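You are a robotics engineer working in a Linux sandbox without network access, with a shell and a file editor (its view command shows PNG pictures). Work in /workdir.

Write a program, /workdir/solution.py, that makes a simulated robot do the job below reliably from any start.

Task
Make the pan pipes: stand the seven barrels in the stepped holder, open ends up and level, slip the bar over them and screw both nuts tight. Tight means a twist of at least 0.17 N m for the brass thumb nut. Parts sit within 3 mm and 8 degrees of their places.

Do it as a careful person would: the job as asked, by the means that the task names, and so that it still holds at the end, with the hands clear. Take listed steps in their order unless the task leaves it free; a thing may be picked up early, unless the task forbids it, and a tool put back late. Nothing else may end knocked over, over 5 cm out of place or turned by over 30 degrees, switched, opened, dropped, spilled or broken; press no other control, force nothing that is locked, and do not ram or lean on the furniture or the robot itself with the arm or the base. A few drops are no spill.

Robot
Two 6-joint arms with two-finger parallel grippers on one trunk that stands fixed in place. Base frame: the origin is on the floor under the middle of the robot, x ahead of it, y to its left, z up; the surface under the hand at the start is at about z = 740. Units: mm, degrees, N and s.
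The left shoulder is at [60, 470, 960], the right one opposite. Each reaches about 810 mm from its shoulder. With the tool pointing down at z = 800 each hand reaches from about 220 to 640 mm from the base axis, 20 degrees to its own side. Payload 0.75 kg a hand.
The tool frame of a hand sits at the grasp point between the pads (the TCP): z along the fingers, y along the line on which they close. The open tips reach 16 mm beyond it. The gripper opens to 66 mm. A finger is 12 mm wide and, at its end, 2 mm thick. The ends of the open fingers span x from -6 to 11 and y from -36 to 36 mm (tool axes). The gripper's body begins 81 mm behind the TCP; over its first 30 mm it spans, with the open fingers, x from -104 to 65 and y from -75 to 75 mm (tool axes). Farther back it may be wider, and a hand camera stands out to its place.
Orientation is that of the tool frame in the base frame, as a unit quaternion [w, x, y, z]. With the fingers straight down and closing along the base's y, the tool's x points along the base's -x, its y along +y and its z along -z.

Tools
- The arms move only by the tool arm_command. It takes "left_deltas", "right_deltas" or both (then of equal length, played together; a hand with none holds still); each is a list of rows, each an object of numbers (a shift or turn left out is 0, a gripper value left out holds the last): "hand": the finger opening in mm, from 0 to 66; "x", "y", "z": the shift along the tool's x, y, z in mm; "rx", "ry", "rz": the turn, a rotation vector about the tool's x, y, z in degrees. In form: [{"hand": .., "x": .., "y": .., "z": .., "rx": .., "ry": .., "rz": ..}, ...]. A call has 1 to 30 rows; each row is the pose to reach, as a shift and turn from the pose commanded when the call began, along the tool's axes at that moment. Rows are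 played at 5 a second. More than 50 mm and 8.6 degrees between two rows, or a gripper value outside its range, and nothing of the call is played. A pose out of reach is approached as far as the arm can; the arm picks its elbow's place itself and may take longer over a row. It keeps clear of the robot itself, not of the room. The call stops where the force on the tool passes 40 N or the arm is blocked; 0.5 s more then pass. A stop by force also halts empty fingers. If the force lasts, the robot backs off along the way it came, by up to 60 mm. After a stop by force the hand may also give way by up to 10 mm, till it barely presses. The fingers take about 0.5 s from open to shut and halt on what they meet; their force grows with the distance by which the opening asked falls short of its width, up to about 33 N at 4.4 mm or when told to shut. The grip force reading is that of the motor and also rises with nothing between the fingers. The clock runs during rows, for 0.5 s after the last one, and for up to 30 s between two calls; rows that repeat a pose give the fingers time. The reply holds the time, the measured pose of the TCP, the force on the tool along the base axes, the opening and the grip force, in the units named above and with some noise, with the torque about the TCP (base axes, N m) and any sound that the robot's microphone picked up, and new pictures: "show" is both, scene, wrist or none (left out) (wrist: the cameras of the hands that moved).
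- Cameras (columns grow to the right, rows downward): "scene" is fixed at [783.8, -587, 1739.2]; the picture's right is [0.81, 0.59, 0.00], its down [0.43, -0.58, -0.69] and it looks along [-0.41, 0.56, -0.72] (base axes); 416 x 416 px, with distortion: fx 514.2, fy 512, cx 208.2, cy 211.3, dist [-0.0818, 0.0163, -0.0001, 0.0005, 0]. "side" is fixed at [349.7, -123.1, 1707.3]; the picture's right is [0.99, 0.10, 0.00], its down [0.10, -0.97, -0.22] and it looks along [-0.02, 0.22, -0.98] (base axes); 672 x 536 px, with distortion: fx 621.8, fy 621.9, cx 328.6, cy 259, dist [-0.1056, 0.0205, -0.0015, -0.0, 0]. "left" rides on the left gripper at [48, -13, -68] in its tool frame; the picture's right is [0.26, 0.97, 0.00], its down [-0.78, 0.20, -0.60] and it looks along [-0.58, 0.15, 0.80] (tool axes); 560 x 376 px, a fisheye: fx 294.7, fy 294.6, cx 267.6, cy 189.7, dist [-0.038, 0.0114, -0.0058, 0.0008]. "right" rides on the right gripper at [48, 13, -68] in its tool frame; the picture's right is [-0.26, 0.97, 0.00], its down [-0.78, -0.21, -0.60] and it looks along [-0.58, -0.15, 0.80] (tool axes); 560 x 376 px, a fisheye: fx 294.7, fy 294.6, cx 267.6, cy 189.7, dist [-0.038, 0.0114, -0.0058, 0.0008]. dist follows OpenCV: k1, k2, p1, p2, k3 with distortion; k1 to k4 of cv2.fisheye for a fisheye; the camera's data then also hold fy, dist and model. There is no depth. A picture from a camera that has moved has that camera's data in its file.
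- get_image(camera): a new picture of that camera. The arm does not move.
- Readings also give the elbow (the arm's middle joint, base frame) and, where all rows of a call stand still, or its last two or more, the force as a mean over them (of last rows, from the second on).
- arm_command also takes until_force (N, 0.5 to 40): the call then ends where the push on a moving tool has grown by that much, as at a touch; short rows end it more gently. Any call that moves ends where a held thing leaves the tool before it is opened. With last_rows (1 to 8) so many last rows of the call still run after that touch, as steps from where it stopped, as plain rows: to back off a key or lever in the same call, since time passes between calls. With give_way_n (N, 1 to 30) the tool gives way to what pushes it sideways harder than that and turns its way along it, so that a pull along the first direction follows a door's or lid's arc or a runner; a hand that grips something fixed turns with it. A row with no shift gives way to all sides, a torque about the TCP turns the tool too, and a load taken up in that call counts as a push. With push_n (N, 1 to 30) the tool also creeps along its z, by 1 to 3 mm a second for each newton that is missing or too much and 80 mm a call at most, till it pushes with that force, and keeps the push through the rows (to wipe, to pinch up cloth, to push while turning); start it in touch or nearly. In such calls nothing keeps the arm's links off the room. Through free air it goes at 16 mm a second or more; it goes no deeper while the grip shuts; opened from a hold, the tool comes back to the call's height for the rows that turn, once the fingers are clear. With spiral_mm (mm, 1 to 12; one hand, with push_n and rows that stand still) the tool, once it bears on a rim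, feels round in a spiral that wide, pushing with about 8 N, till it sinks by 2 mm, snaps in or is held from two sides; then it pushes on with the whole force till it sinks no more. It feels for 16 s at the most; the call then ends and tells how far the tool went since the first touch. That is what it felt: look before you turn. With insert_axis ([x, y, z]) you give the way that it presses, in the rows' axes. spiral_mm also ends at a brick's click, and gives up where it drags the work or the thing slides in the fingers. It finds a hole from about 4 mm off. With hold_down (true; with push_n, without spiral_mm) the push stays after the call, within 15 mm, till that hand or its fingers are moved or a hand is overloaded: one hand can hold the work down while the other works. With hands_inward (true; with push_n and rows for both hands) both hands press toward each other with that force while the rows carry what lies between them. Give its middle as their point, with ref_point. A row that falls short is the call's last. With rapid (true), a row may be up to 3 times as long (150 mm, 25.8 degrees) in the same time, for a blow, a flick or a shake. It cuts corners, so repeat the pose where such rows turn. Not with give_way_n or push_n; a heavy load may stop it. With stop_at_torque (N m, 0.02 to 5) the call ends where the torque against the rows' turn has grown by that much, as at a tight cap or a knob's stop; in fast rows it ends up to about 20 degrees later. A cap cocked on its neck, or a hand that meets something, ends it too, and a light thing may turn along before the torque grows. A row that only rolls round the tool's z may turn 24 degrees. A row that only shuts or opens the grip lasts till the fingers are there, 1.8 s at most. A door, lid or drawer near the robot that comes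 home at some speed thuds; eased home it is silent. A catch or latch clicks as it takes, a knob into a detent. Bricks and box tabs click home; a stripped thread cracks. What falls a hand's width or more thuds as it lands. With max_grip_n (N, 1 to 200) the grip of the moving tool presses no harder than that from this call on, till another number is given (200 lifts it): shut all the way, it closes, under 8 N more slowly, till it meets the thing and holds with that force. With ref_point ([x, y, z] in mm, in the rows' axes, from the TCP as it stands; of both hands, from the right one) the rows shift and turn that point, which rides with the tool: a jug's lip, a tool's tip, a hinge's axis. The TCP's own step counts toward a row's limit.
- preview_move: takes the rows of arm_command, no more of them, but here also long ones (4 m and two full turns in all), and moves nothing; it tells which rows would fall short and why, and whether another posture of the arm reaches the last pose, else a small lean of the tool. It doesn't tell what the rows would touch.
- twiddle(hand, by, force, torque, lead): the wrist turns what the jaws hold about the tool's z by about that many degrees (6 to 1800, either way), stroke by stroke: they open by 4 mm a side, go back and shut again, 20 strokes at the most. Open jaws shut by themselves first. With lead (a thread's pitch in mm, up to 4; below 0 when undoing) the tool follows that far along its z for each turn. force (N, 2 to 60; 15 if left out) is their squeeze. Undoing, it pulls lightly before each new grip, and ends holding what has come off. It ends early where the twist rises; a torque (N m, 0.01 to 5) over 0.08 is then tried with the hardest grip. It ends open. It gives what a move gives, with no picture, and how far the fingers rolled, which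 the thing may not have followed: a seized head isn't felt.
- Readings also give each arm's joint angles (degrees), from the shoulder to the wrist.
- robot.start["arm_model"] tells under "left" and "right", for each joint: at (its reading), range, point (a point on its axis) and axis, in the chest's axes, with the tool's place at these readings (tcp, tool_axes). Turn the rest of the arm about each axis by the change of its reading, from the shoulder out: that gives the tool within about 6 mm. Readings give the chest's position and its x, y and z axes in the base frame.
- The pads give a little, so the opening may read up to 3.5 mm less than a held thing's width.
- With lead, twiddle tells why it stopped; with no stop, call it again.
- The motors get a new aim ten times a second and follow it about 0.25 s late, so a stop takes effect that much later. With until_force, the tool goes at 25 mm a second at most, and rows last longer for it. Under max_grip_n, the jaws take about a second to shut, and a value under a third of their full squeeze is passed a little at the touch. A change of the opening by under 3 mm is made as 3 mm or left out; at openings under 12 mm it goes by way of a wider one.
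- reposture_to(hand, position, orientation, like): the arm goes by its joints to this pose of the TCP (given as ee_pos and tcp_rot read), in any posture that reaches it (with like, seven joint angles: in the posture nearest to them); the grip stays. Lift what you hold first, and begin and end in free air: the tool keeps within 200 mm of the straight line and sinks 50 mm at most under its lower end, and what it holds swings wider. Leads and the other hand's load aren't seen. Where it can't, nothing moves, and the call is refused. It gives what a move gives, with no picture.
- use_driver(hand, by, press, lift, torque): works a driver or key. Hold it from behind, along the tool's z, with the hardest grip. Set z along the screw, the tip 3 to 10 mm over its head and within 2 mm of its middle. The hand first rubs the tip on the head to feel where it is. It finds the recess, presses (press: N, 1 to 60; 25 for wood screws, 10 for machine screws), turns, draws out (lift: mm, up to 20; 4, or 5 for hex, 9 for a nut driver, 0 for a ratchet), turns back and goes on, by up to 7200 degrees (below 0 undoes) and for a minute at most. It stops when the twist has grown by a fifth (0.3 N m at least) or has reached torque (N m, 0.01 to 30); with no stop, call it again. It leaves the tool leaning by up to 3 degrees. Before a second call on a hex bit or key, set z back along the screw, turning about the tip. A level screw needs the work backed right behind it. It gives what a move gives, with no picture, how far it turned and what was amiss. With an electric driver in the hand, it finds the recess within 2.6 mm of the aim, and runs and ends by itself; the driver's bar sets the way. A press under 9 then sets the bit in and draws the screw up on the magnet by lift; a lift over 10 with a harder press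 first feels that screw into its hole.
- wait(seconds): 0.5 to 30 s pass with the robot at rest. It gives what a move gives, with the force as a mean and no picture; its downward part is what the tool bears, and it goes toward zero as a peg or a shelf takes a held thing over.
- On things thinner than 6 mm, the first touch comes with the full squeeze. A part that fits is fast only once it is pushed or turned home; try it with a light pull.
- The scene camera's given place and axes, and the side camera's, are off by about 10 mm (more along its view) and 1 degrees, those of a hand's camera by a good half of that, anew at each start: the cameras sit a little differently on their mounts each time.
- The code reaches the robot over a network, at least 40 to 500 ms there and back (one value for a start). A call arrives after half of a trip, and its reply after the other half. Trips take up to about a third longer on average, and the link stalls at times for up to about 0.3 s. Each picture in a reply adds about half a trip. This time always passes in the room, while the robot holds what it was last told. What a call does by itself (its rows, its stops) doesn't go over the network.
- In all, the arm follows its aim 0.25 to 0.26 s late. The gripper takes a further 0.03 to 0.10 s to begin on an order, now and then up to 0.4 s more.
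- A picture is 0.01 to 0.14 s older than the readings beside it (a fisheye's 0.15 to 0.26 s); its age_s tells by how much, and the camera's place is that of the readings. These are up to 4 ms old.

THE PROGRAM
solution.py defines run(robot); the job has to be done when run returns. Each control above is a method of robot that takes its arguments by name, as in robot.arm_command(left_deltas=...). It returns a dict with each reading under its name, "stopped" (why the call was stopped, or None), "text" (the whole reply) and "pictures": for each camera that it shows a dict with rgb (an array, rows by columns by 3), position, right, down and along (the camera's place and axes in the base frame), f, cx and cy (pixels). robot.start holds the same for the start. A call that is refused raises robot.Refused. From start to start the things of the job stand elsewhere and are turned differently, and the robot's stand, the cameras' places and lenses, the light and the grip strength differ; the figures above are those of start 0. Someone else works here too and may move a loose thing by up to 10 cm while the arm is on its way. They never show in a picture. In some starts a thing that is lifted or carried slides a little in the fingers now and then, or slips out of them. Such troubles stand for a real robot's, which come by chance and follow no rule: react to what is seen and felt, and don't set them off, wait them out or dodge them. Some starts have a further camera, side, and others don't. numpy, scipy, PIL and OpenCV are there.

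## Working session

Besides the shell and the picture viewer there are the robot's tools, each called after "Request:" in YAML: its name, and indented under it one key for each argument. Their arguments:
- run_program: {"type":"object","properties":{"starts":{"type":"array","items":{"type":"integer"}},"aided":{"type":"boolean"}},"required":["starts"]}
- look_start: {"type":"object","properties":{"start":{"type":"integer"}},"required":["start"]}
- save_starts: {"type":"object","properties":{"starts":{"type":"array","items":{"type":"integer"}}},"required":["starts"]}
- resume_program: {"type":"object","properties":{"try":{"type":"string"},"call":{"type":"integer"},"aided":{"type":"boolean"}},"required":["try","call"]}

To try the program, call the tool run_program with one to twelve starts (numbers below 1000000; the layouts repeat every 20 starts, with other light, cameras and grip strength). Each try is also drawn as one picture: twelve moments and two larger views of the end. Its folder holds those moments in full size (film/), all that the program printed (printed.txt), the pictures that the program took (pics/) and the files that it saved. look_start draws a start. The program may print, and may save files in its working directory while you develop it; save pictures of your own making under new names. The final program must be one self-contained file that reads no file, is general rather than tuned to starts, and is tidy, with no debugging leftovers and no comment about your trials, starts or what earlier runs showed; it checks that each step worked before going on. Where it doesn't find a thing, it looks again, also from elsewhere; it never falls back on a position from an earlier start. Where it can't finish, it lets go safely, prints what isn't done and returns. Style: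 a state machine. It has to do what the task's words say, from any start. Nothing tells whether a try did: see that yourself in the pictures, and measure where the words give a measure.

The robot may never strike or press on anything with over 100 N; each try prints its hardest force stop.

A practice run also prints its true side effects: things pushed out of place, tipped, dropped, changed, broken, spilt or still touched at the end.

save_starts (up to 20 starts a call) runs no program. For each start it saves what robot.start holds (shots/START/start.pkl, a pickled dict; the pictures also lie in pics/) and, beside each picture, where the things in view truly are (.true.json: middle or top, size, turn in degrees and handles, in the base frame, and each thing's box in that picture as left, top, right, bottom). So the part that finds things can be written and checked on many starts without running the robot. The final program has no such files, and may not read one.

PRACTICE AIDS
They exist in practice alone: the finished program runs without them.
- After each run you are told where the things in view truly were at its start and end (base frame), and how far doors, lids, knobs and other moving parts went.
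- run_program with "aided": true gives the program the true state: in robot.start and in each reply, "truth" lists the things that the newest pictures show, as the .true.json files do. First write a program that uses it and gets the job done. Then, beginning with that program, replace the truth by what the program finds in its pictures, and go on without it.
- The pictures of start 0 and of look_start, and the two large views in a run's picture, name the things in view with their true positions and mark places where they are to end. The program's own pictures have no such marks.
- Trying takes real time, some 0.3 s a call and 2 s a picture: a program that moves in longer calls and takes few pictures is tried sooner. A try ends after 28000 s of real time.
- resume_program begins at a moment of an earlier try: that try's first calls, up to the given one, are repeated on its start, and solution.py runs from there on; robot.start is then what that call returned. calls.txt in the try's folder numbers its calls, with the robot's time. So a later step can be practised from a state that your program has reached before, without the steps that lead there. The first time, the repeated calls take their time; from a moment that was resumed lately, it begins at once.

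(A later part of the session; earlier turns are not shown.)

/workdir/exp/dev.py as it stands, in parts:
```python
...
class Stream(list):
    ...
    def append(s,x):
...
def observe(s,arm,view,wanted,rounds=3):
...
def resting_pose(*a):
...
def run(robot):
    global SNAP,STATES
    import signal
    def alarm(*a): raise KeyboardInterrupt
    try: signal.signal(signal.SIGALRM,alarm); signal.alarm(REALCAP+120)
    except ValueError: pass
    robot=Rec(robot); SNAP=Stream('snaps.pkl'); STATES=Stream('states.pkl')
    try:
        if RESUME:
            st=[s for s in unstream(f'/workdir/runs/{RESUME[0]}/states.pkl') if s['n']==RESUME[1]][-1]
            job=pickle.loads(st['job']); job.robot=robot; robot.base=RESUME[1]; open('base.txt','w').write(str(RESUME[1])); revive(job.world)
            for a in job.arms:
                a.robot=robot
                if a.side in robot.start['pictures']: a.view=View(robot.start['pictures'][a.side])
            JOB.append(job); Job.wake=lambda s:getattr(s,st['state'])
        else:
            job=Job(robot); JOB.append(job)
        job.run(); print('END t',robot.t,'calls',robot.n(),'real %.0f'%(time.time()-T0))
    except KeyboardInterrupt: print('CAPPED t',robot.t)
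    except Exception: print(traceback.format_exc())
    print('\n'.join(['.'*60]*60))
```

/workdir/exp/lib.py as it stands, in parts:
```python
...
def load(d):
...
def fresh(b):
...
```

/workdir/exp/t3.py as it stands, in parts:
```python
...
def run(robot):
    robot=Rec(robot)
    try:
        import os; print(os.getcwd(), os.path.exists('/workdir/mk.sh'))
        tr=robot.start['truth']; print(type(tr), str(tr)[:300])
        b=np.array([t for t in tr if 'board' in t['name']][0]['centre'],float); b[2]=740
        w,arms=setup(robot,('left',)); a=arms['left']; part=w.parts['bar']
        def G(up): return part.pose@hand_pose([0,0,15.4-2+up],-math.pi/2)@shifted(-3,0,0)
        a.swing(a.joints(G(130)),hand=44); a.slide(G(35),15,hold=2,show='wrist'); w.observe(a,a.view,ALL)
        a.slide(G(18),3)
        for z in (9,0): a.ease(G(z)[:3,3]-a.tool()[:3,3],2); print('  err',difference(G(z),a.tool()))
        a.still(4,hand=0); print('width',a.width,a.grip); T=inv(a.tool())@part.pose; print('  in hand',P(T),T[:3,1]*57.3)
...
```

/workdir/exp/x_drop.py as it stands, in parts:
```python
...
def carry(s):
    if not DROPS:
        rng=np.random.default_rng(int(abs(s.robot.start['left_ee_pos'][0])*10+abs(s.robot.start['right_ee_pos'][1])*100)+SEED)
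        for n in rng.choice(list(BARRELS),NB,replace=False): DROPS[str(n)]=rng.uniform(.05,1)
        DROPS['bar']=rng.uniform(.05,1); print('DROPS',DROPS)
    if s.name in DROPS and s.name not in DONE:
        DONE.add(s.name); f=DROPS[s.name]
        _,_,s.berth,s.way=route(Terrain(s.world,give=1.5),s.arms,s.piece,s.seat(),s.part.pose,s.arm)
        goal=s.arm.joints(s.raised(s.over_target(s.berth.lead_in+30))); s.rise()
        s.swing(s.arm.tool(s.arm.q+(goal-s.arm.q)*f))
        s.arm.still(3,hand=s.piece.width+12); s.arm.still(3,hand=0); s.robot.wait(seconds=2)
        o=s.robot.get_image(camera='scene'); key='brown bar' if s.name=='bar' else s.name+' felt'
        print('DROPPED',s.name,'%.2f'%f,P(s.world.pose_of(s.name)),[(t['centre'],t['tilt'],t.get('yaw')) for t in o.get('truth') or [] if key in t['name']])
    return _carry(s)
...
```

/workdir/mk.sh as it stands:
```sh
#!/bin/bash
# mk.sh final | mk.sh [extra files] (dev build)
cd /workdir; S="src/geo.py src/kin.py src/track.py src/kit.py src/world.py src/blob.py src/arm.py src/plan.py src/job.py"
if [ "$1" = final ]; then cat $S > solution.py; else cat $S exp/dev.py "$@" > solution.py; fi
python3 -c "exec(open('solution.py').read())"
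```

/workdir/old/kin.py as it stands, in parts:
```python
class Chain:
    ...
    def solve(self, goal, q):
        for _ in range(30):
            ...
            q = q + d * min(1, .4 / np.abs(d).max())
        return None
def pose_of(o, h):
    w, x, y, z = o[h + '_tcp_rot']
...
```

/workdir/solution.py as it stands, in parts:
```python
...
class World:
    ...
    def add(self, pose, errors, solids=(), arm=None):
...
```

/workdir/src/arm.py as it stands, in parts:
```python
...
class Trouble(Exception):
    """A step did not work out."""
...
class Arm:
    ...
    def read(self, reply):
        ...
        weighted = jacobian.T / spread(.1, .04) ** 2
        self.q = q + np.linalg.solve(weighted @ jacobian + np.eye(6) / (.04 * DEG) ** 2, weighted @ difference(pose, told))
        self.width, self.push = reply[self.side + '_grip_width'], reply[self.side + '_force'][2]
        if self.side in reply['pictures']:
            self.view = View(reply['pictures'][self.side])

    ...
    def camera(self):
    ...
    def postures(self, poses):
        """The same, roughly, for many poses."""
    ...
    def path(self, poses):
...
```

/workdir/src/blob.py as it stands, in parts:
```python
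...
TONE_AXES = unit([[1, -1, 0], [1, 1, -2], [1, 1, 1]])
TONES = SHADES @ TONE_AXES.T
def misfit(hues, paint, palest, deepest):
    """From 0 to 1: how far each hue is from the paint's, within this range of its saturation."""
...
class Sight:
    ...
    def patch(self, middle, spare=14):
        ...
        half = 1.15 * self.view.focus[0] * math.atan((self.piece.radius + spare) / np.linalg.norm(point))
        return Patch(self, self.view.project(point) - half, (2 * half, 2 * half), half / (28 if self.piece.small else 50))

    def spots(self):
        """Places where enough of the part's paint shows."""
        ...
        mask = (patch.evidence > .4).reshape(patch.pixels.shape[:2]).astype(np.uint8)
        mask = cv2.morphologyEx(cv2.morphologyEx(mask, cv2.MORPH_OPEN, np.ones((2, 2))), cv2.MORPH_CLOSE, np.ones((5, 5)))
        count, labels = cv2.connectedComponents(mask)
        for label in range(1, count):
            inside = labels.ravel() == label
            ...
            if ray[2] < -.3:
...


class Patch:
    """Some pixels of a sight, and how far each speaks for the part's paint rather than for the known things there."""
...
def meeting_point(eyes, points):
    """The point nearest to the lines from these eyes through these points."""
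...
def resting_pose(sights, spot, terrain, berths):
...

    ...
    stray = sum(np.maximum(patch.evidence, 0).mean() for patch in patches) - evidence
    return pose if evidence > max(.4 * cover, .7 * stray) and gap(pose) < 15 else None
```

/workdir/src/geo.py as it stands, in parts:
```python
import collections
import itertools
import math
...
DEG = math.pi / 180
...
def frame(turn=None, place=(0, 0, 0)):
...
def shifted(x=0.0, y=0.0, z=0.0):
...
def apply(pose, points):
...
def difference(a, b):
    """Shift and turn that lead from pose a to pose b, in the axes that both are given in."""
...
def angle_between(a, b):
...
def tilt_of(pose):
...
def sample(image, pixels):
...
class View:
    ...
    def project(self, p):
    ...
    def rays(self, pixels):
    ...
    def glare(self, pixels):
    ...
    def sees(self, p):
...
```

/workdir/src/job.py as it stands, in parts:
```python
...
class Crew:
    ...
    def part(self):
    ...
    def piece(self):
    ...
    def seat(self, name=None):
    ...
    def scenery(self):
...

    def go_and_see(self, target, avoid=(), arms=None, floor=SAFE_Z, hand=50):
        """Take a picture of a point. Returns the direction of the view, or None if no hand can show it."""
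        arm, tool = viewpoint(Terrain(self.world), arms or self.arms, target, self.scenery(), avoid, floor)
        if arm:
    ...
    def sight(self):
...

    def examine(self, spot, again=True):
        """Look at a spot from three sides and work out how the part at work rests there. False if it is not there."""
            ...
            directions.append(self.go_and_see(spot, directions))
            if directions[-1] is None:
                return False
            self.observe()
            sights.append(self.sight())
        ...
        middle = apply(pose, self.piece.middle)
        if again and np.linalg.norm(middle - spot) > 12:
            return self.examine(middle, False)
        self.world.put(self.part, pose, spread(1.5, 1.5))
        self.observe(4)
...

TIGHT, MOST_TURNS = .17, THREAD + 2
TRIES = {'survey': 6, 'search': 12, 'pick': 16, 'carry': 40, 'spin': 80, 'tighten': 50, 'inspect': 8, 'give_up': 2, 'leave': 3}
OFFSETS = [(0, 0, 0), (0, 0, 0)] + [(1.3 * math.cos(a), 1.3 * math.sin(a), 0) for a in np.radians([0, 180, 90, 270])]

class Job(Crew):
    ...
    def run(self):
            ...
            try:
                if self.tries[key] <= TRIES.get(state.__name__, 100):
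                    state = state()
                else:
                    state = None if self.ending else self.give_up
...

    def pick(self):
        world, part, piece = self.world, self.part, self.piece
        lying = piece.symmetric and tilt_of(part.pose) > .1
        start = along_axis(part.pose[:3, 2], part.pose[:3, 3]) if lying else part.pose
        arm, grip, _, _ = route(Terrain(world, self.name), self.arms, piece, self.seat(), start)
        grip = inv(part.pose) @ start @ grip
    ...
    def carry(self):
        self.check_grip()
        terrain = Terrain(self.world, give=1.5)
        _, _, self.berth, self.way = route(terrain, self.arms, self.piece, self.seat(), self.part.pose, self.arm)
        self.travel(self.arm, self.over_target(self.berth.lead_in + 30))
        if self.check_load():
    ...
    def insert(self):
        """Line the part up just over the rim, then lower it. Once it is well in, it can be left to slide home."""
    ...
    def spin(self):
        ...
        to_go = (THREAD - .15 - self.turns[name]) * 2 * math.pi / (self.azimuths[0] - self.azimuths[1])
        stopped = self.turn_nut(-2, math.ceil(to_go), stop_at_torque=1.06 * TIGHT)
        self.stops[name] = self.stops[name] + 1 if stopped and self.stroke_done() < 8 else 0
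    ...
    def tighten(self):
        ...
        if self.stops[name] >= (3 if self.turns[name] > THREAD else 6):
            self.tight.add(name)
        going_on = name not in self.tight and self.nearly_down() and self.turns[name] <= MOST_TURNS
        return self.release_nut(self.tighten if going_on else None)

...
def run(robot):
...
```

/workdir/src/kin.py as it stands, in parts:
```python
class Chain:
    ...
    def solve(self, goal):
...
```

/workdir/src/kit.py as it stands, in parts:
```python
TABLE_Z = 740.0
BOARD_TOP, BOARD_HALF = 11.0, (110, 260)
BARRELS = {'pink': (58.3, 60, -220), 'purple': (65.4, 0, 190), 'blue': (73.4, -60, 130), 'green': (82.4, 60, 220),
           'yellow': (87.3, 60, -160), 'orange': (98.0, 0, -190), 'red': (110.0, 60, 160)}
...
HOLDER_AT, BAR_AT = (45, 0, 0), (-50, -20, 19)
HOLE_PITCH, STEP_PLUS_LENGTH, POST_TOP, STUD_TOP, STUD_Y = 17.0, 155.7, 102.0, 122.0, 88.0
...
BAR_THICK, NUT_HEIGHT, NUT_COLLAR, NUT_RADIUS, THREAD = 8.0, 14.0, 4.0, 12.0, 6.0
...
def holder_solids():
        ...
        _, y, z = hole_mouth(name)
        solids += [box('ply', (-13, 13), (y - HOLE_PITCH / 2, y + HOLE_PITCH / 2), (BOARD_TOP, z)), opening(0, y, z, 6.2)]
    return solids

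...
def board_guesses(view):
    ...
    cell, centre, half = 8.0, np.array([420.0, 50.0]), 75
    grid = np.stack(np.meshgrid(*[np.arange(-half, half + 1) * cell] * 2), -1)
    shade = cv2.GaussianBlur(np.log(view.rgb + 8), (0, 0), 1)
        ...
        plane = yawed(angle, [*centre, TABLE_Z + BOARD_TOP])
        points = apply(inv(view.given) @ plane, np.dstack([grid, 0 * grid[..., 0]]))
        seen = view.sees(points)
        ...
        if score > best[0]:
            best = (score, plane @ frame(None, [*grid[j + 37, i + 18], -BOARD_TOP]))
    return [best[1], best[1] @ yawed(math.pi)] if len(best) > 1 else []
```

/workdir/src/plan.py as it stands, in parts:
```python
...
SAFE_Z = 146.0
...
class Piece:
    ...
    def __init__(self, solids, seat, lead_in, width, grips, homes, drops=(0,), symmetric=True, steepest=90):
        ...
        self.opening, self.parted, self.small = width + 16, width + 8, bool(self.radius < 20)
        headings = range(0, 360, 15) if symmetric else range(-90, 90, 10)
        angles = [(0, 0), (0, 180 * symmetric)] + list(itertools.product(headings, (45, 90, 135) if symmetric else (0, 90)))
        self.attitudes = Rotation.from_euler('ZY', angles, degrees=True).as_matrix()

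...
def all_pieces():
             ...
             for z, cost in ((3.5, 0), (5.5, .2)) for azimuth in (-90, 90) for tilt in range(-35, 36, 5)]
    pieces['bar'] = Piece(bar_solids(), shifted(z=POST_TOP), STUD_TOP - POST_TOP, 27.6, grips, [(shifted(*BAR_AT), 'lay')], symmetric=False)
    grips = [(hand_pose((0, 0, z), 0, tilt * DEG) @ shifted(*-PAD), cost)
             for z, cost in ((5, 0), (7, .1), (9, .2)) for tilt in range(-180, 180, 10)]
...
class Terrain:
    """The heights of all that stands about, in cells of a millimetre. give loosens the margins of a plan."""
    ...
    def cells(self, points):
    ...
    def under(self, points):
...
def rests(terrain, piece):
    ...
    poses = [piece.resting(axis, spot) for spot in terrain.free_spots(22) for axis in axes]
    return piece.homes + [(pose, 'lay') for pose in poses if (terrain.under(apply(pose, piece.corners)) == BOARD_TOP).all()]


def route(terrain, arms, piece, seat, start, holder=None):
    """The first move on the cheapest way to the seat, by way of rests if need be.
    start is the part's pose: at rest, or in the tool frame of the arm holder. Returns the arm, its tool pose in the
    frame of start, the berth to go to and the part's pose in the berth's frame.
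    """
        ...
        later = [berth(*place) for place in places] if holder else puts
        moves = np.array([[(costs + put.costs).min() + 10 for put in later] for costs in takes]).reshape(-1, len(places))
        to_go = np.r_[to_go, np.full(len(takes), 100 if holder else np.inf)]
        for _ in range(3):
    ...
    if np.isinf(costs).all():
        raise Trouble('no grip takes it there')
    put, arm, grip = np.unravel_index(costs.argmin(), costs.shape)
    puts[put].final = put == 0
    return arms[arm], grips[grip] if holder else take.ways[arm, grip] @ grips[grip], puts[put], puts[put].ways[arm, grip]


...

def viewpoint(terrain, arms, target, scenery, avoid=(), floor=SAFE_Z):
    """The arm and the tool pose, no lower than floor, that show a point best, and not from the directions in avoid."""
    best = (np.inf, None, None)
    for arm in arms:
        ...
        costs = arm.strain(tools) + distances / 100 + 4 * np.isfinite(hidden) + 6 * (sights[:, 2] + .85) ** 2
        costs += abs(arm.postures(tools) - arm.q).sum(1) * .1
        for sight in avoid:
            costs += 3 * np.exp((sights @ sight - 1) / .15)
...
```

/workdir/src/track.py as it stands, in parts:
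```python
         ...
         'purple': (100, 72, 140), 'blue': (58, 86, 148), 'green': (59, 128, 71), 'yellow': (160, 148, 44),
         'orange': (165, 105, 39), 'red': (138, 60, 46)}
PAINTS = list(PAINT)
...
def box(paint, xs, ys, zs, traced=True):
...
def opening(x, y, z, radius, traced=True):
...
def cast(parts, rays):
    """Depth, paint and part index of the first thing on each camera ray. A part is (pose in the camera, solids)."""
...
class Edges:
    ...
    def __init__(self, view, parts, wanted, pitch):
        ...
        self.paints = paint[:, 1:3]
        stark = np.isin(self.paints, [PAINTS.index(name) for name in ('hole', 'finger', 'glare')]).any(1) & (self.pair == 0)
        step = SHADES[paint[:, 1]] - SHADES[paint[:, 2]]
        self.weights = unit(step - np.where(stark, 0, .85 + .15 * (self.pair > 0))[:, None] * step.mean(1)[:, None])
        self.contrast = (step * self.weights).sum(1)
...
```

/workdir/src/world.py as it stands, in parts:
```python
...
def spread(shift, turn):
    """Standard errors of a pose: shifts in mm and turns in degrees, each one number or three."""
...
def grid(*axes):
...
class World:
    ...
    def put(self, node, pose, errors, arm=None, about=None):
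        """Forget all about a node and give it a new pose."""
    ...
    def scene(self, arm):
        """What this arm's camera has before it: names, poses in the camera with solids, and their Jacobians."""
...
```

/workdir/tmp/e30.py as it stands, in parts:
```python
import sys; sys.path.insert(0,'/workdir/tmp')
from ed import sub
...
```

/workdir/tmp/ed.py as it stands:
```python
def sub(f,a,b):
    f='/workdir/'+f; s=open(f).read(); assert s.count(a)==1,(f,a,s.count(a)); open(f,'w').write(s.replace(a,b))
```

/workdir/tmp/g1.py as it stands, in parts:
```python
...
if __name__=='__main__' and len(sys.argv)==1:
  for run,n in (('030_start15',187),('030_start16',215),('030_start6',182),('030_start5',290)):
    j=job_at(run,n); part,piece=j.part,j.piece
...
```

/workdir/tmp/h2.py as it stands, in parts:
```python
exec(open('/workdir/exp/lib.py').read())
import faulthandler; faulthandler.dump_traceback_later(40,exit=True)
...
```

View /workdir/v/a.png

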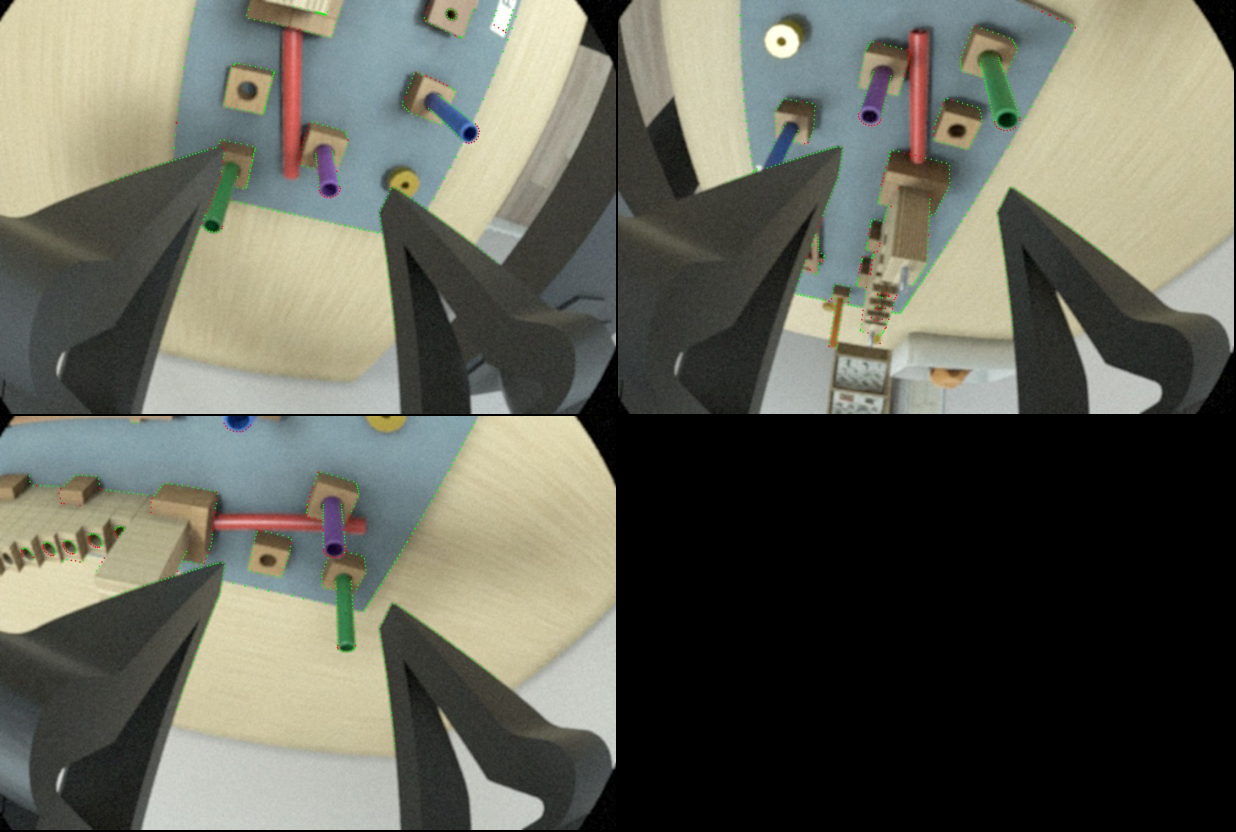

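```bash
cd /workdir && cat > tmp/hue.py <<'EOF'
exec(open('/workdir/exp/lib.py').read())
import glob
acc=collections.defaultdict(list)
for d in ['029_start2','029_start12','029_start11','029_start14','029_start18','030_start4','030_start15','030_start16']:
    L,S=load('/workdir/runs/'+d); row=collections.defaultdict(list)
    for s in S[2:(8 if d=='030_start4' else 40)][::2]:
        w,a=fresh(s['after']); names,parts,_=w.scene(a); v=s['view']
        px=np.stack(np.meshgrid(np.arange(0,560,3.),np.arange(0,376,3.)),-1); rays=v.rays(px.reshape(-1,2))
        dep,paint,own=cast(parts,rays); t=np.log(sample(cv2.GaussianBlur(v.rgb,(0,0),.8),px).reshape(-1,3)+8)@TONE_AXES.T
        ok=v.sees(rays*100)&~v.glare(px).ravel(); ex=TONES[paint,:2]; plain=np.linalg.norm(t[:,:2]-ex,axis=1)<.1
        hue=t[:,:2]-np.median((t[:,:2]-ex)[plain],0)
        for n in list(BARRELS)+['bar','block','ply']:
            m=cv2.erode((paint==PAINTS.index(n)).reshape(px.shape[:2]).astype(np.uint8),np.ones((2,2))).ravel()>0; m&=ok
            if m.sum()>10: row[n].append(np.c_[hue[m],t[m,2]])
    out=''
    for n in list(BARRELS)+['bar']:
        if row[n]:
            h=np.vstack(row[n]); acc[n].append(h); own=TONES[PAINTS.index(n),:2]
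            out+=f" {n} {np.degrees(np.median((np.arctan2(h[:,1],h[:,0])-math.atan2(own[1],own[0])+np.pi)%(2*np.pi)-np.pi)):.0f}/{np.median(np.hypot(*h[:,:2].T))/np.hypot(*own):.2f}/{np.mean(misfit(h[:,:2],own,np.interp(h[:,2],(9,9.25),(.52,.3)),1.8)):.2f}"
    print(d,out,flush=True); del L,S
for n,h in acc.items():
    h=np.vstack(h); own=TONES[PAINTS.index(n)]; print(n,'own',own,'median',np.median(h,0),'angle dev pct',np.percentile(np.degrees((np.arctan2(h[:,1],h[:,0])-math.atan2(own[1],own[0])+np.pi)%(2*np.pi)-np.pi),[10,30,50,70,90]),'sat',np.percentile(np.hypot(*h[:,:2].T)/np.hypot(*own[:2]),[10,50,90]))
EOF
timeout 400 python3 tmp/hue.py
```

```text
029_start2  pink -7/1.00/0.10 purple 1/0.98/0.08 blue -2/1.10/0.09 green 1/0.98/0.39 yellow -0/1.04/0.03 orange -2/0.96/0.13 red -6/0.90/0.33 bar 1/0.69/0.02
029_start12  pink -5/1.05/0.04 purple -0/0.99/0.08 blue -2/1.15/0.07 green 2/0.98/0.34 yellow -1/0.98/0.08 orange -3/0.91/0.17 red -6/0.99/0.36 bar -1/0.70/0.01
029_start11  pink -4/1.07/0.07 purple -0/1.07/0.08 blue -0/1.07/0.07 green 4/0.92/0.35 yellow -2/1.02/0.06 orange -3/0.97/0.17 red -3/0.95/0.19 bar 0/0.72/0.02
029_start14  pink -4/1.06/0.04 purple 1/1.02/0.09 blue -2/1.14/0.08 green 3/0.91/0.40 yellow -1/1.01/0.08 orange -2/0.94/0.19 red -5/0.98/0.27 bar -1/0.66/0.01
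029_start18  pink -2/1.11/0.11 purple -3/1.02/0.05 blue 1/0.99/0.07 green -0/0.92/0.48 yellow -3/1.00/0.18 orange -4/0.92/0.31 red -5/0.95/0.29 bar -2/0.72/0.02
030_start4  pink -4/1.11/0.08 purple -2/1.23/0.01 blue -2/1.28/0.08 yellow -0/1.12/0.02 orange -3/0.96/0.16 red -5/1.16/0.28 bar -1/1.01/0.01
030_start15  pink -1/0.94/0.09 purple -1/1.06/0.08 blue -3/1.12/0.14 green -8/0.95/0.46 yellow -1/1.02/0.06 orange -2/0.94/0.13 red -5/0.96/0.26 bar 3/0.81/0.01
030_start16  pink 1/1.10/0.10 purple -1/1.16/0.07 blue 1/1.02/0.05 green 1/0.95/0.36 yellow -2/1.03/0.14 orange -4/0.96/0.29 red -4/0.93/0.21 bar -2/0.74/0.02
pink own [0.27 0.01 8.59] median [ 0.28 -0.02  8.32] angle dev pct [-11.45  -6.96  -4.59  -1.57   7.54] sat [0.87 1.05 1.15]
purple own [ 0.21 -0.38  8.12] median [ 0.22 -0.39  7.52] angle dev pct [-7.16 -2.78 -0.29  2.48  5.43] sat [0.72 1.03 1.23]
blue own [-0.25 -0.56  7.96] median [-0.29 -0.61  7.35] angle dev pct [-4.3  -2.88 -1.36  0.56  3.62] sat [0.72 1.1  1.35]
green own [-0.5   0.15  7.79] median [-0.47  0.14  7.13] angle dev pct [-24.31  -8.09   0.38   6.23  11.77] sat [0.66 0.95 1.18]
yellow own [0.05 0.93 8.16] median [0.07 0.94 7.73] angle dev pct [-4.67 -2.44 -1.14 -0.3   0.27] sat [0.68 1.01 1.15]
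orange own [0.3  0.89 7.93] median [0.32 0.82 7.39] angle dev pct [-9.08 -4.33 -2.71 -1.37  0.83] sat [0.65 0.94 1.11]
red own [0.54 0.5  7.62] median [0.55 0.43 7.33] angle dev pct [-9.4  -6.6  -5.05 -2.72  1.  ] sat [0.66 0.95 1.11]
bar own [0.12 0.27 8.28] median [0.09 0.19 8.37] angle dev pct [-2.96 -1.36 -0.31  0.89  2.96] sat [0.49 0.72 1.05]
```

```bash
cd /workdir && python3 - <<'EOF'
import numpy as np
A=np.array([[1,-1,0],[1,1,-2],[1,1,1]],float); A/=np.linalg.norm(A,axis=1)[:,None]
for t in ((.55,.44,7.62),(.32,.86,7.93),(.28,-.01,8.59)): print(np.round(np.exp(A.T@t)-8))
EOF
sed -n 100,104p runs/029_start2/calls.txt | cut -c1-250; grep -c . runs/029_start2/calls.txt; grep -i 'torque' runs/029_start2/calls.txt | tail -3 | cut -c1-300; ls runs/029_start2 | grep -v jpg; ls runs/029_start2/pics | head -4; ./mk.sh final; awk 'length>120{print FILENAME": "FNR": "length}' src/*.py; python3 -m pyflakes solution.py 2>&1 | head; python3 - <<'EOF'
import re,ast
s=open('/workdir/solution.py').read(); t=ast.parse(s)
names=set()
for n in ast.walk(t):
    if isinstance(n,(ast.FunctionDef,ast.ClassDef)): names.add(n.name)
    if isinstance(n,ast.Name) and isinstance(n.ctx,ast.Store): names.add(n.id)
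    if isinstance(n,ast.Attribute) and isinstance(n.ctx,ast.Store): names.add(n.attr)
print([n for n in sorted(names) if len(re.findall(r'\b'+n+r'\b',s))<2])
EOF
```

```text
[136.  58.  49.]
[165. 102.  40.]
[165. 108. 136.]
100 241.4 s arm_command
101 242.3 s arm_command
102 243.8 s arm_command
103 245.3 s arm_command
104 247.0 s arm_command
712
calls.txt
film
film.png
log.pkl
pics
printed.txt
snaps.pkl
solution.py
states.pkl
000_left.json
000_left.png
000_right.json
000_right.png
src/arm.py: 62: 123
src/blob.py: 27: 122
src/blob.py: 33: 122
src/job.py: 219: 127
src/kit.py: 36: 122
src/plan.py: 49: 124
src/plan.py: 86: 140
src/plan.py: 183: 124
src/plan.py: 207: 121
src/plan.py: 216: 121
src/track.py: 137: 124
python3.13: No module named pyflakes
[]
```

```bash
cd /workdir && cat > tmp/e31.py <<'EOF'
import sys; sys.path.insert(0,'/workdir/tmp')
from ed import sub
A='src/arm.py'; J='src/job.py'; P='src/plan.py'; W='src/world.py'; B='src/blob.py'; T='src/track.py'; K='src/kit.py'
sub(T,"'orange': (165, 105, 39), 'red': (138, 60, 46)","'orange': (165, 102, 40), 'red': (136, 58, 49)")
sub(B,"evidence > max(.4 * cover, .7 * stray)","evidence > max(.33 * cover, .7 * stray)")
# views along a lying barrel
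sub(P,'''def viewpoint(terrain, arms, target, scenery, avoid=(), floor=SAFE_Z):
    """The arm and the tool pose, no lower than floor, that show a point best, and not from the directions in avoid."""
''','''def viewpoint(terrain, arms, target, scenery, avoid, floor, along):
    """The arm and the tool pose, no lower than floor, that show a point best.

    The line of sight keeps away from the directions in avoid, and is drawn toward the vector along.
    """
''')
sub(P,"costs += abs(arm.postures(tools) - arm.q).sum(1) * .1\n","costs += .1 * abs(arm.postures(tools) - arm.q).sum(1) - 6 * sights @ along\n")
sub(J,"floor=SAFE_Z, hand=50):","floor=SAFE_Z, hand=50, along=(0, 0, 0)):")
sub(J,"self.scenery(), avoid, floor)","self.scenery(), avoid, floor, along)")
s=open('/workdir/'+J).read()
a=s.index("    def examine(self"); b=s.index("        self.world.put(self.part, pose, spread(1.5, 1.5))")
s=s[:a]+'''    def pose_near(self, spot, along):
        """How the part at work rests near a spot, or None. Of three views, two go along that vector and against it."""
        directions, sights, eyes, points = [], [], [self.arm.camera()[:3, 3]], [spot]
        for sign in (1, -1, 0):
            directions.append(self.go_and_see(spot, directions, along=sign * along))
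            if directions[-1] is None:
                return None
            self.observe()
            sights.append(self.sight())
            eye = sights[-1].camera[:3, 3]
            near = [point for point in sights[-1].spots() if angle_between(point - eye, spot - eye) < .2]
            if near:
                eyes.append(eye)
                points.append(min(near, key=lambda point: angle_between(point - eye, spot - eye)))
                spot = meeting_point(eyes, points)
        likely = [self.seat(), self.part.pose] + [home[0] for home in self.piece.homes]
        self.spot = spot
        return resting_pose(sights, spot, Terrain(self.world), likely)

    def examine(self, spot):
        """Find the part at work near a spot. A barrel that lies is looked at from both ends, to tell the open one."""
        pose = self.pose_near(spot, np.zeros(3))
        if pose is not None:
            middle, lying = apply(pose, self.piece.middle), self.name in BARRELS and tilt_of(pose) > .5
            if lying or np.linalg.norm(middle - self.spot) > 12:
                pose = self.pose_near(middle, lying * pose[:3, 2] * (1, 1, 0))
        if pose is None:
            return False
'''+s[b:]
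s=s.replace("        self.spot = spot\n        return resting_pose(sights, spot, Terrain(self.world), likely)","        return resting_pose(sights, spot, Terrain(self.world), likely), spot")
s=s.replace('''            if directions[-1] is None:
                return None
''','''            if directions[-1] is None:
                return None, spot
''').replace("pose = self.pose_near(spot, np.zeros(3))","pose, spot = self.pose_near(spot, np.zeros(3))").replace("middle - self.spot","middle - spot").replace("pose = self.pose_near(middle,","pose, _ = self.pose_near(middle,")
s=s.replace('''"""How the part at work rests near a spot, or None. Of three views, two go along that vector and against it."""''','''"""How the part at work rests near a spot (None if it is not there), and the spot as three views place it.

        The first two views go along that vector and against it.
        """''')
open('/workdir/'+J,'w').write(s)
sub(J,'''    def pick(self):
''','''    def plan(self, start, holder=None):
        """The next move with the part at work, with narrower margins only if need be."""
        gives = (1.5, 3) if holder else (0, 1.5)
        for give in gives:
            move = route(Terrain(self.world, self.name, give), self.arms, self.piece, self.seat(), start, holder)
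            if move:
                return move
        raise Trouble('no grip takes it there')

    def pick(self):
''')
sub(J,"route(Terrain(world, self.name), self.arms, piece, self.seat(), start)","self.plan(start)")
sub(J,'''        terrain = Terrain(self.world, give=1.5)
        _, _, self.berth, self.way = route(terrain, self.arms, self.piece, self.seat(), self.part.pose, self.arm)
''','''        _, _, self.berth, self.way = self.plan(self.part.pose, self.arm)
''')
sub(J,'''        gives = (1.5, 3) if holder else (0, 1.5)
        for give in gives:
''','''        for give in (1.5, 3) if holder else (0, 1.5):
''')
sub(P,"        raise Trouble('no grip takes it there')\n","        return None\n")
sub(P,"frame of start, the berth to go to and the part's pose in the berth's frame.","frame of start, the berth to go to and the part's pose in the berth's frame; None if there is no way.")
sub(P,"def route(terrain, arms, piece, seat, start, holder=None):","def route(terrain, arms, piece, seat, start, holder):")
sub(J,'''            self.tight.add(name)
''','''            self.tight.add(name)
            print(f'{name}: tight; {self.stops[name]} strokes met {MARK} N m, after {self.turns[name]:.1f} turns')
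''')
sub(J,"TIGHT, MOST_TURNS = .17, THREAD + 2\n","MARK, MOST_TURNS = .18, THREAD + 2\n")
s=open('/workdir/'+J).read().replace("1.06 * TIGHT","MARK"); open('/workdir/'+J,'w').write(s)
# long lines
sub(A,"        self.q = q + np.linalg.solve(weighted @ jacobian + np.eye(6) / (.04 * DEG) ** 2, weighted @ difference(pose, told))\n",
"        normal = weighted @ jacobian + np.eye(6) / (.04 * DEG) ** 2\n        self.q = q + np.linalg.solve(normal, weighted @ difference(pose, told))\n")
sub(B,"        return Patch(self, self.view.project(point) - half, (2 * half, 2 * half), half / (28 if self.piece.small else 50))\n",
"        stride = half / (28 if self.piece.small else 50)\n        return Patch(self, self.view.project(point) - half, (2 * half, 2 * half), stride)\n")
sub(B,"        mask = cv2.morphologyEx(cv2.morphologyEx(mask, cv2.MORPH_OPEN, np.ones((2, 2))), cv2.MORPH_CLOSE, np.ones((5, 5)))\n        count, labels = cv2.connectedComponents(mask)\n",
"        mask = cv2.morphologyEx(mask, cv2.MORPH_OPEN, np.ones((2, 2)))\n        count, labels = cv2.connectedComponents(cv2.morphologyEx(mask, cv2.MORPH_CLOSE, np.ones((5, 5))))\n")
sub(J,"'carry': 40, 'spin': 80, 'tighten': 50, 'inspect': 8,","'carry': 40, 'spin': 80, 'tighten': 50,\n         'inspect': 8,")
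sub(K,"        solids += [box('ply', (-13, 13), (y - HOLE_PITCH / 2, y + HOLE_PITCH / 2), (BOARD_TOP, z)), opening(0, y, z, 6.2)]","        solids += [box('ply', (-13, 13), (y - HOLE_PITCH / 2, y + HOLE_PITCH / 2), (BOARD_TOP, z)),\n                   opening(0, y, z, 6.2)]")
sub(P,'''        headings = range(0, 360, 15) if symmetric else range(-90, 90, 10)
        angles = [(0, 0), (0, 180 * symmetric)] + list(itertools.product(headings, (45, 90, 135) if symmetric else (0, 90)))
''','''        headings, tilts = (range(0, 360, 15), (45, 90, 135)) if symmetric else (range(-90, 90, 10), (0, 90))
        angles = [(0, 0), (0, 180 * symmetric)] + list(itertools.product(headings, tilts))
''')
sub(P,"27.6, grips, [(shifted(*BAR_AT), 'lay')], symmetric=False)","27.6, grips,\n                          [(shifted(*BAR_AT), 'lay')], symmetric=False)")
sub(P,"    return piece.homes + [(pose, 'lay') for pose in poses if (terrain.under(apply(pose, piece.corners)) == BOARD_TOP).all()]\n",
"    level = [pose for pose in poses if (terrain.under(apply(pose, piece.corners)) == BOARD_TOP).all()]\n    return piece.homes + [(pose, 'lay') for pose in level]\n")
sub(P,"        moves = np.array([[(costs + put.costs).min() + 10 for put in later] for costs in takes]).reshape(-1, len(places))\n",
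"        moves = np.reshape([(costs + put.costs).min() + 10 for costs in takes for put in later], (-1, len(places)))\n")
sub(P,"    return arms[arm], grips[grip] if holder else take.ways[arm, grip] @ grips[grip], puts[put], puts[put].ways[arm, grip]\n",
"    tool = grips[grip] if holder else take.ways[arm, grip] @ grips[grip]\n    return arms[arm], tool, puts[put], puts[put].ways[arm, grip]\n")
sub(T,"        stark = np.isin(self.paints, [PAINTS.index(name) for name in ('hole', 'finger', 'glare')]).any(1) & (self.pair == 0)\n",
"        stark = np.isin(self.paints, [PAINTS.index(name) for name in ('hole', 'finger', 'glare')]).any(1)\n        stark &= self.pair == 0\n")
sub(K,"TABLE_Z = 740.0\n","# ---------------------------------------------------------------- the kit\n\n# Lengths in mm, in the board's frame: the origin is on the table under its middle. A barrel is (length, x, y).\nTABLE_Z = 740.0\n")
sub(K,"    grid = np.stack(np.meshgrid(*[np.arange(-half, half + 1) * cell] * 2), -1)","    cells = np.stack(np.meshgrid(*[np.arange(-half, half + 1) * cell] * 2), -1)")
sub(K,"np.dstack([grid, 0 * grid[..., 0]])","np.dstack([cells, 0 * cells[..., 0]])")
sub(K,"[*grid[j + 37, i + 18], -BOARD_TOP]","[*cells[j + 37, i + 18], -BOARD_TOP]")
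sub('src/geo.py',"import collections\n",'''"""Make the pan pipes: seven barrels into the stepped holder, the bar over them, both thumb nuts tight.

The shapes of the kit are known; where it stands, and where the hands truly are, is learnt by laying those shapes over
the hand cameras' pictures. The state machine is the class Job, at the end.
"""
import collections
''')
sub('exp/x_drop.py',"route(Terrain(s.world,give=1.5),s.arms,s.piece,s.seat(),s.part.pose,s.arm)","s.plan(s.part.pose,s.arm)")
open('/workdir/mk.sh','w').write('''#!/bin/bash
# mk.sh final | mk.sh [extra files] (dev build)
cd /workdir; S="src/geo.py src/kin.py src/track.py src/kit.py src/world.py src/blob.py src/arm.py src/plan.py src/job.py"
if [ "$1" != final ]; then S="$S exp/dev.py $*"; fi
python3 -c "import sys; open('solution.py','w').write('\\n\\n\\n'.join(open(f).read().strip() for f in sys.argv[1:])+'\\n')" $S
python3 -c "exec(open('solution.py').read())"
'''.replace("'\n\n\n'","'\\\\n\\\\n\\\\n'").replace("+'\n')","+'\\\\n')"))
EOF
python3 tmp/e31.py && cat mk.sh && ./mk.sh final && awk 'length>120{print FNR": "length}' solution.py; wc solution.py; sed -n '/def pose_near/,/^# ---.*the job/p' solution.py; grep -n "NUT_COLLAR\|STUD_Y\b" solution.py | wc -l
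```

```text
#!/bin/bash
# mk.sh final | mk.sh [extra files] (dev build)
cd /workdir; S="src/geo.py src/kin.py src/track.py src/kit.py src/world.py src/blob.py src/arm.py src/plan.py src/job.py"
if [ "$1" != final ]; then S="$S exp/dev.py $*"; fi
python3 -c "import sys; open('solution.py','w').write('\n\n\n'.join(open(f).read().strip() for f in sys.argv[1:])+'\n')" $S
python3 -c "exec(open('solution.py').read())"
 1790 10574 88169 solution.py
    def pose_near(self, spot, along):
        """How the part at work rests near a spot (None if it is not there), and the spot as three views place it.

        The first two views go along that vector and against it.
        """
        directions, sights, eyes, points = [], [], [self.arm.camera()[:3, 3]], [spot]
        for sign in (1, -1, 0):
            directions.append(self.go_and_see(spot, directions, along=sign * along))
            if directions[-1] is None:
                return None, spot
            self.observe()
            sights.append(self.sight())
            eye = sights[-1].camera[:3, 3]
            near = [point for point in sights[-1].spots() if angle_between(point - eye, spot - eye) < .2]
            if near:
                eyes.append(eye)
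                points.append(min(near, key=lambda point: angle_between(point - eye, spot - eye)))
                spot = meeting_point(eyes, points)
        likely = [self.seat(), self.part.pose] + [home[0] for home in self.piece.homes]
        return resting_pose(sights, spot, Terrain(self.world), likely), spot

    def examine(self, spot):
        """Find the part at work near a spot. A barrel that lies is looked at from both ends, to tell the open one."""
        pose, spot = self.pose_near(spot, np.zeros(3))
        if pose is not None:
            middle, lying = apply(pose, self.piece.middle), self.name in BARRELS and tilt_of(pose) > .5
            if lying or np.linalg.norm(middle - spot) > 12:
                pose, _ = self.pose_near(middle, lying * pose[:3, 2] * (1, 1, 0))
        if pose is None:
            return False
        self.world.put(self.part, pose, spread(1.5, 1.5))
        self.observe(4)
        if self.marks.refute(self.name):
            self.part.known = False
            return False
        way = apply(self.part.pose, self.piece.middle) - apply(self.seat(), self.piece.middle)
        if np.hypot(*way[:2]) < 4 and -9 < way[2] < 3 and (self.name in NUTS or tilt_of(self.part.pose) < 8 * DEG):
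            self.part.pose = shifted(z=way[2]) @ self.seat()
            self.settle()
        return True


# ---------------------------------------------------------------- the job
7
```

```bash
cd /workdir && python3 - <<'EOF'
import sys; sys.path.insert(0,'/workdir/tmp')
from ed import sub
sub('src/arm.py',"        if self.side in reply['pictures']:\n","        self.clock = reply['time_s']\n        if self.side in reply['pictures']:\n")
sub('src/job.py',"MARK, MOST_TURNS = .18, THREAD + 2\n","MARK, MOST_TURNS, MOST_SECONDS = .18, THREAD + 2, 4500\n")
sub('src/job.py','''            try:
                if self.tries[key] <= TRIES.get(state.__name__, 100):
''','''            late = not self.ending and max(arm.clock for arm in self.arms) > MOST_SECONDS
            try:
                if self.tries[key] <= TRIES.get(state.__name__, 100) and not late:
''')
EOF
./mk.sh final && mkdir -p old/src_031 && cp src/*.py old/src_031/ && cat > tmp/smoke.py <<'EOF'
import pickle,sys,collections
exec(open('/workdir/solution.py').read())
def unstream(name):
    f=open(name,'rb'); out=[]
    while True:
        try: out.append(pickle.load(f))
        except (EOFError,pickle.UnpicklingError): return out
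L=unstream('/workdir/runs/'+sys.argv[1]+'/log.pkl'); N=int(sys.argv[2])
class R:
    start=L[0][2]; i=0
    class Refused(Exception): pass
    def go(s,name,k):
        s.i+=1
        if s.i>N: print('replayed',N); raise SystemExit
        if L[s.i][0]!=name or L[s.i][1].get('show')!=k.get('show'): print('diverged at',s.i,name,L[s.i][0]); raise SystemExit
        return L[s.i][2]
    def arm_command(s,**k): return s.go('arm_command',k)
    def get_image(s,**k): return s.go('get_image',k)
run(R())
EOF
timeout 200 python3 tmp/smoke.py 029_start14 120
```

```text
diverged at 104 arm_command arm_command
```

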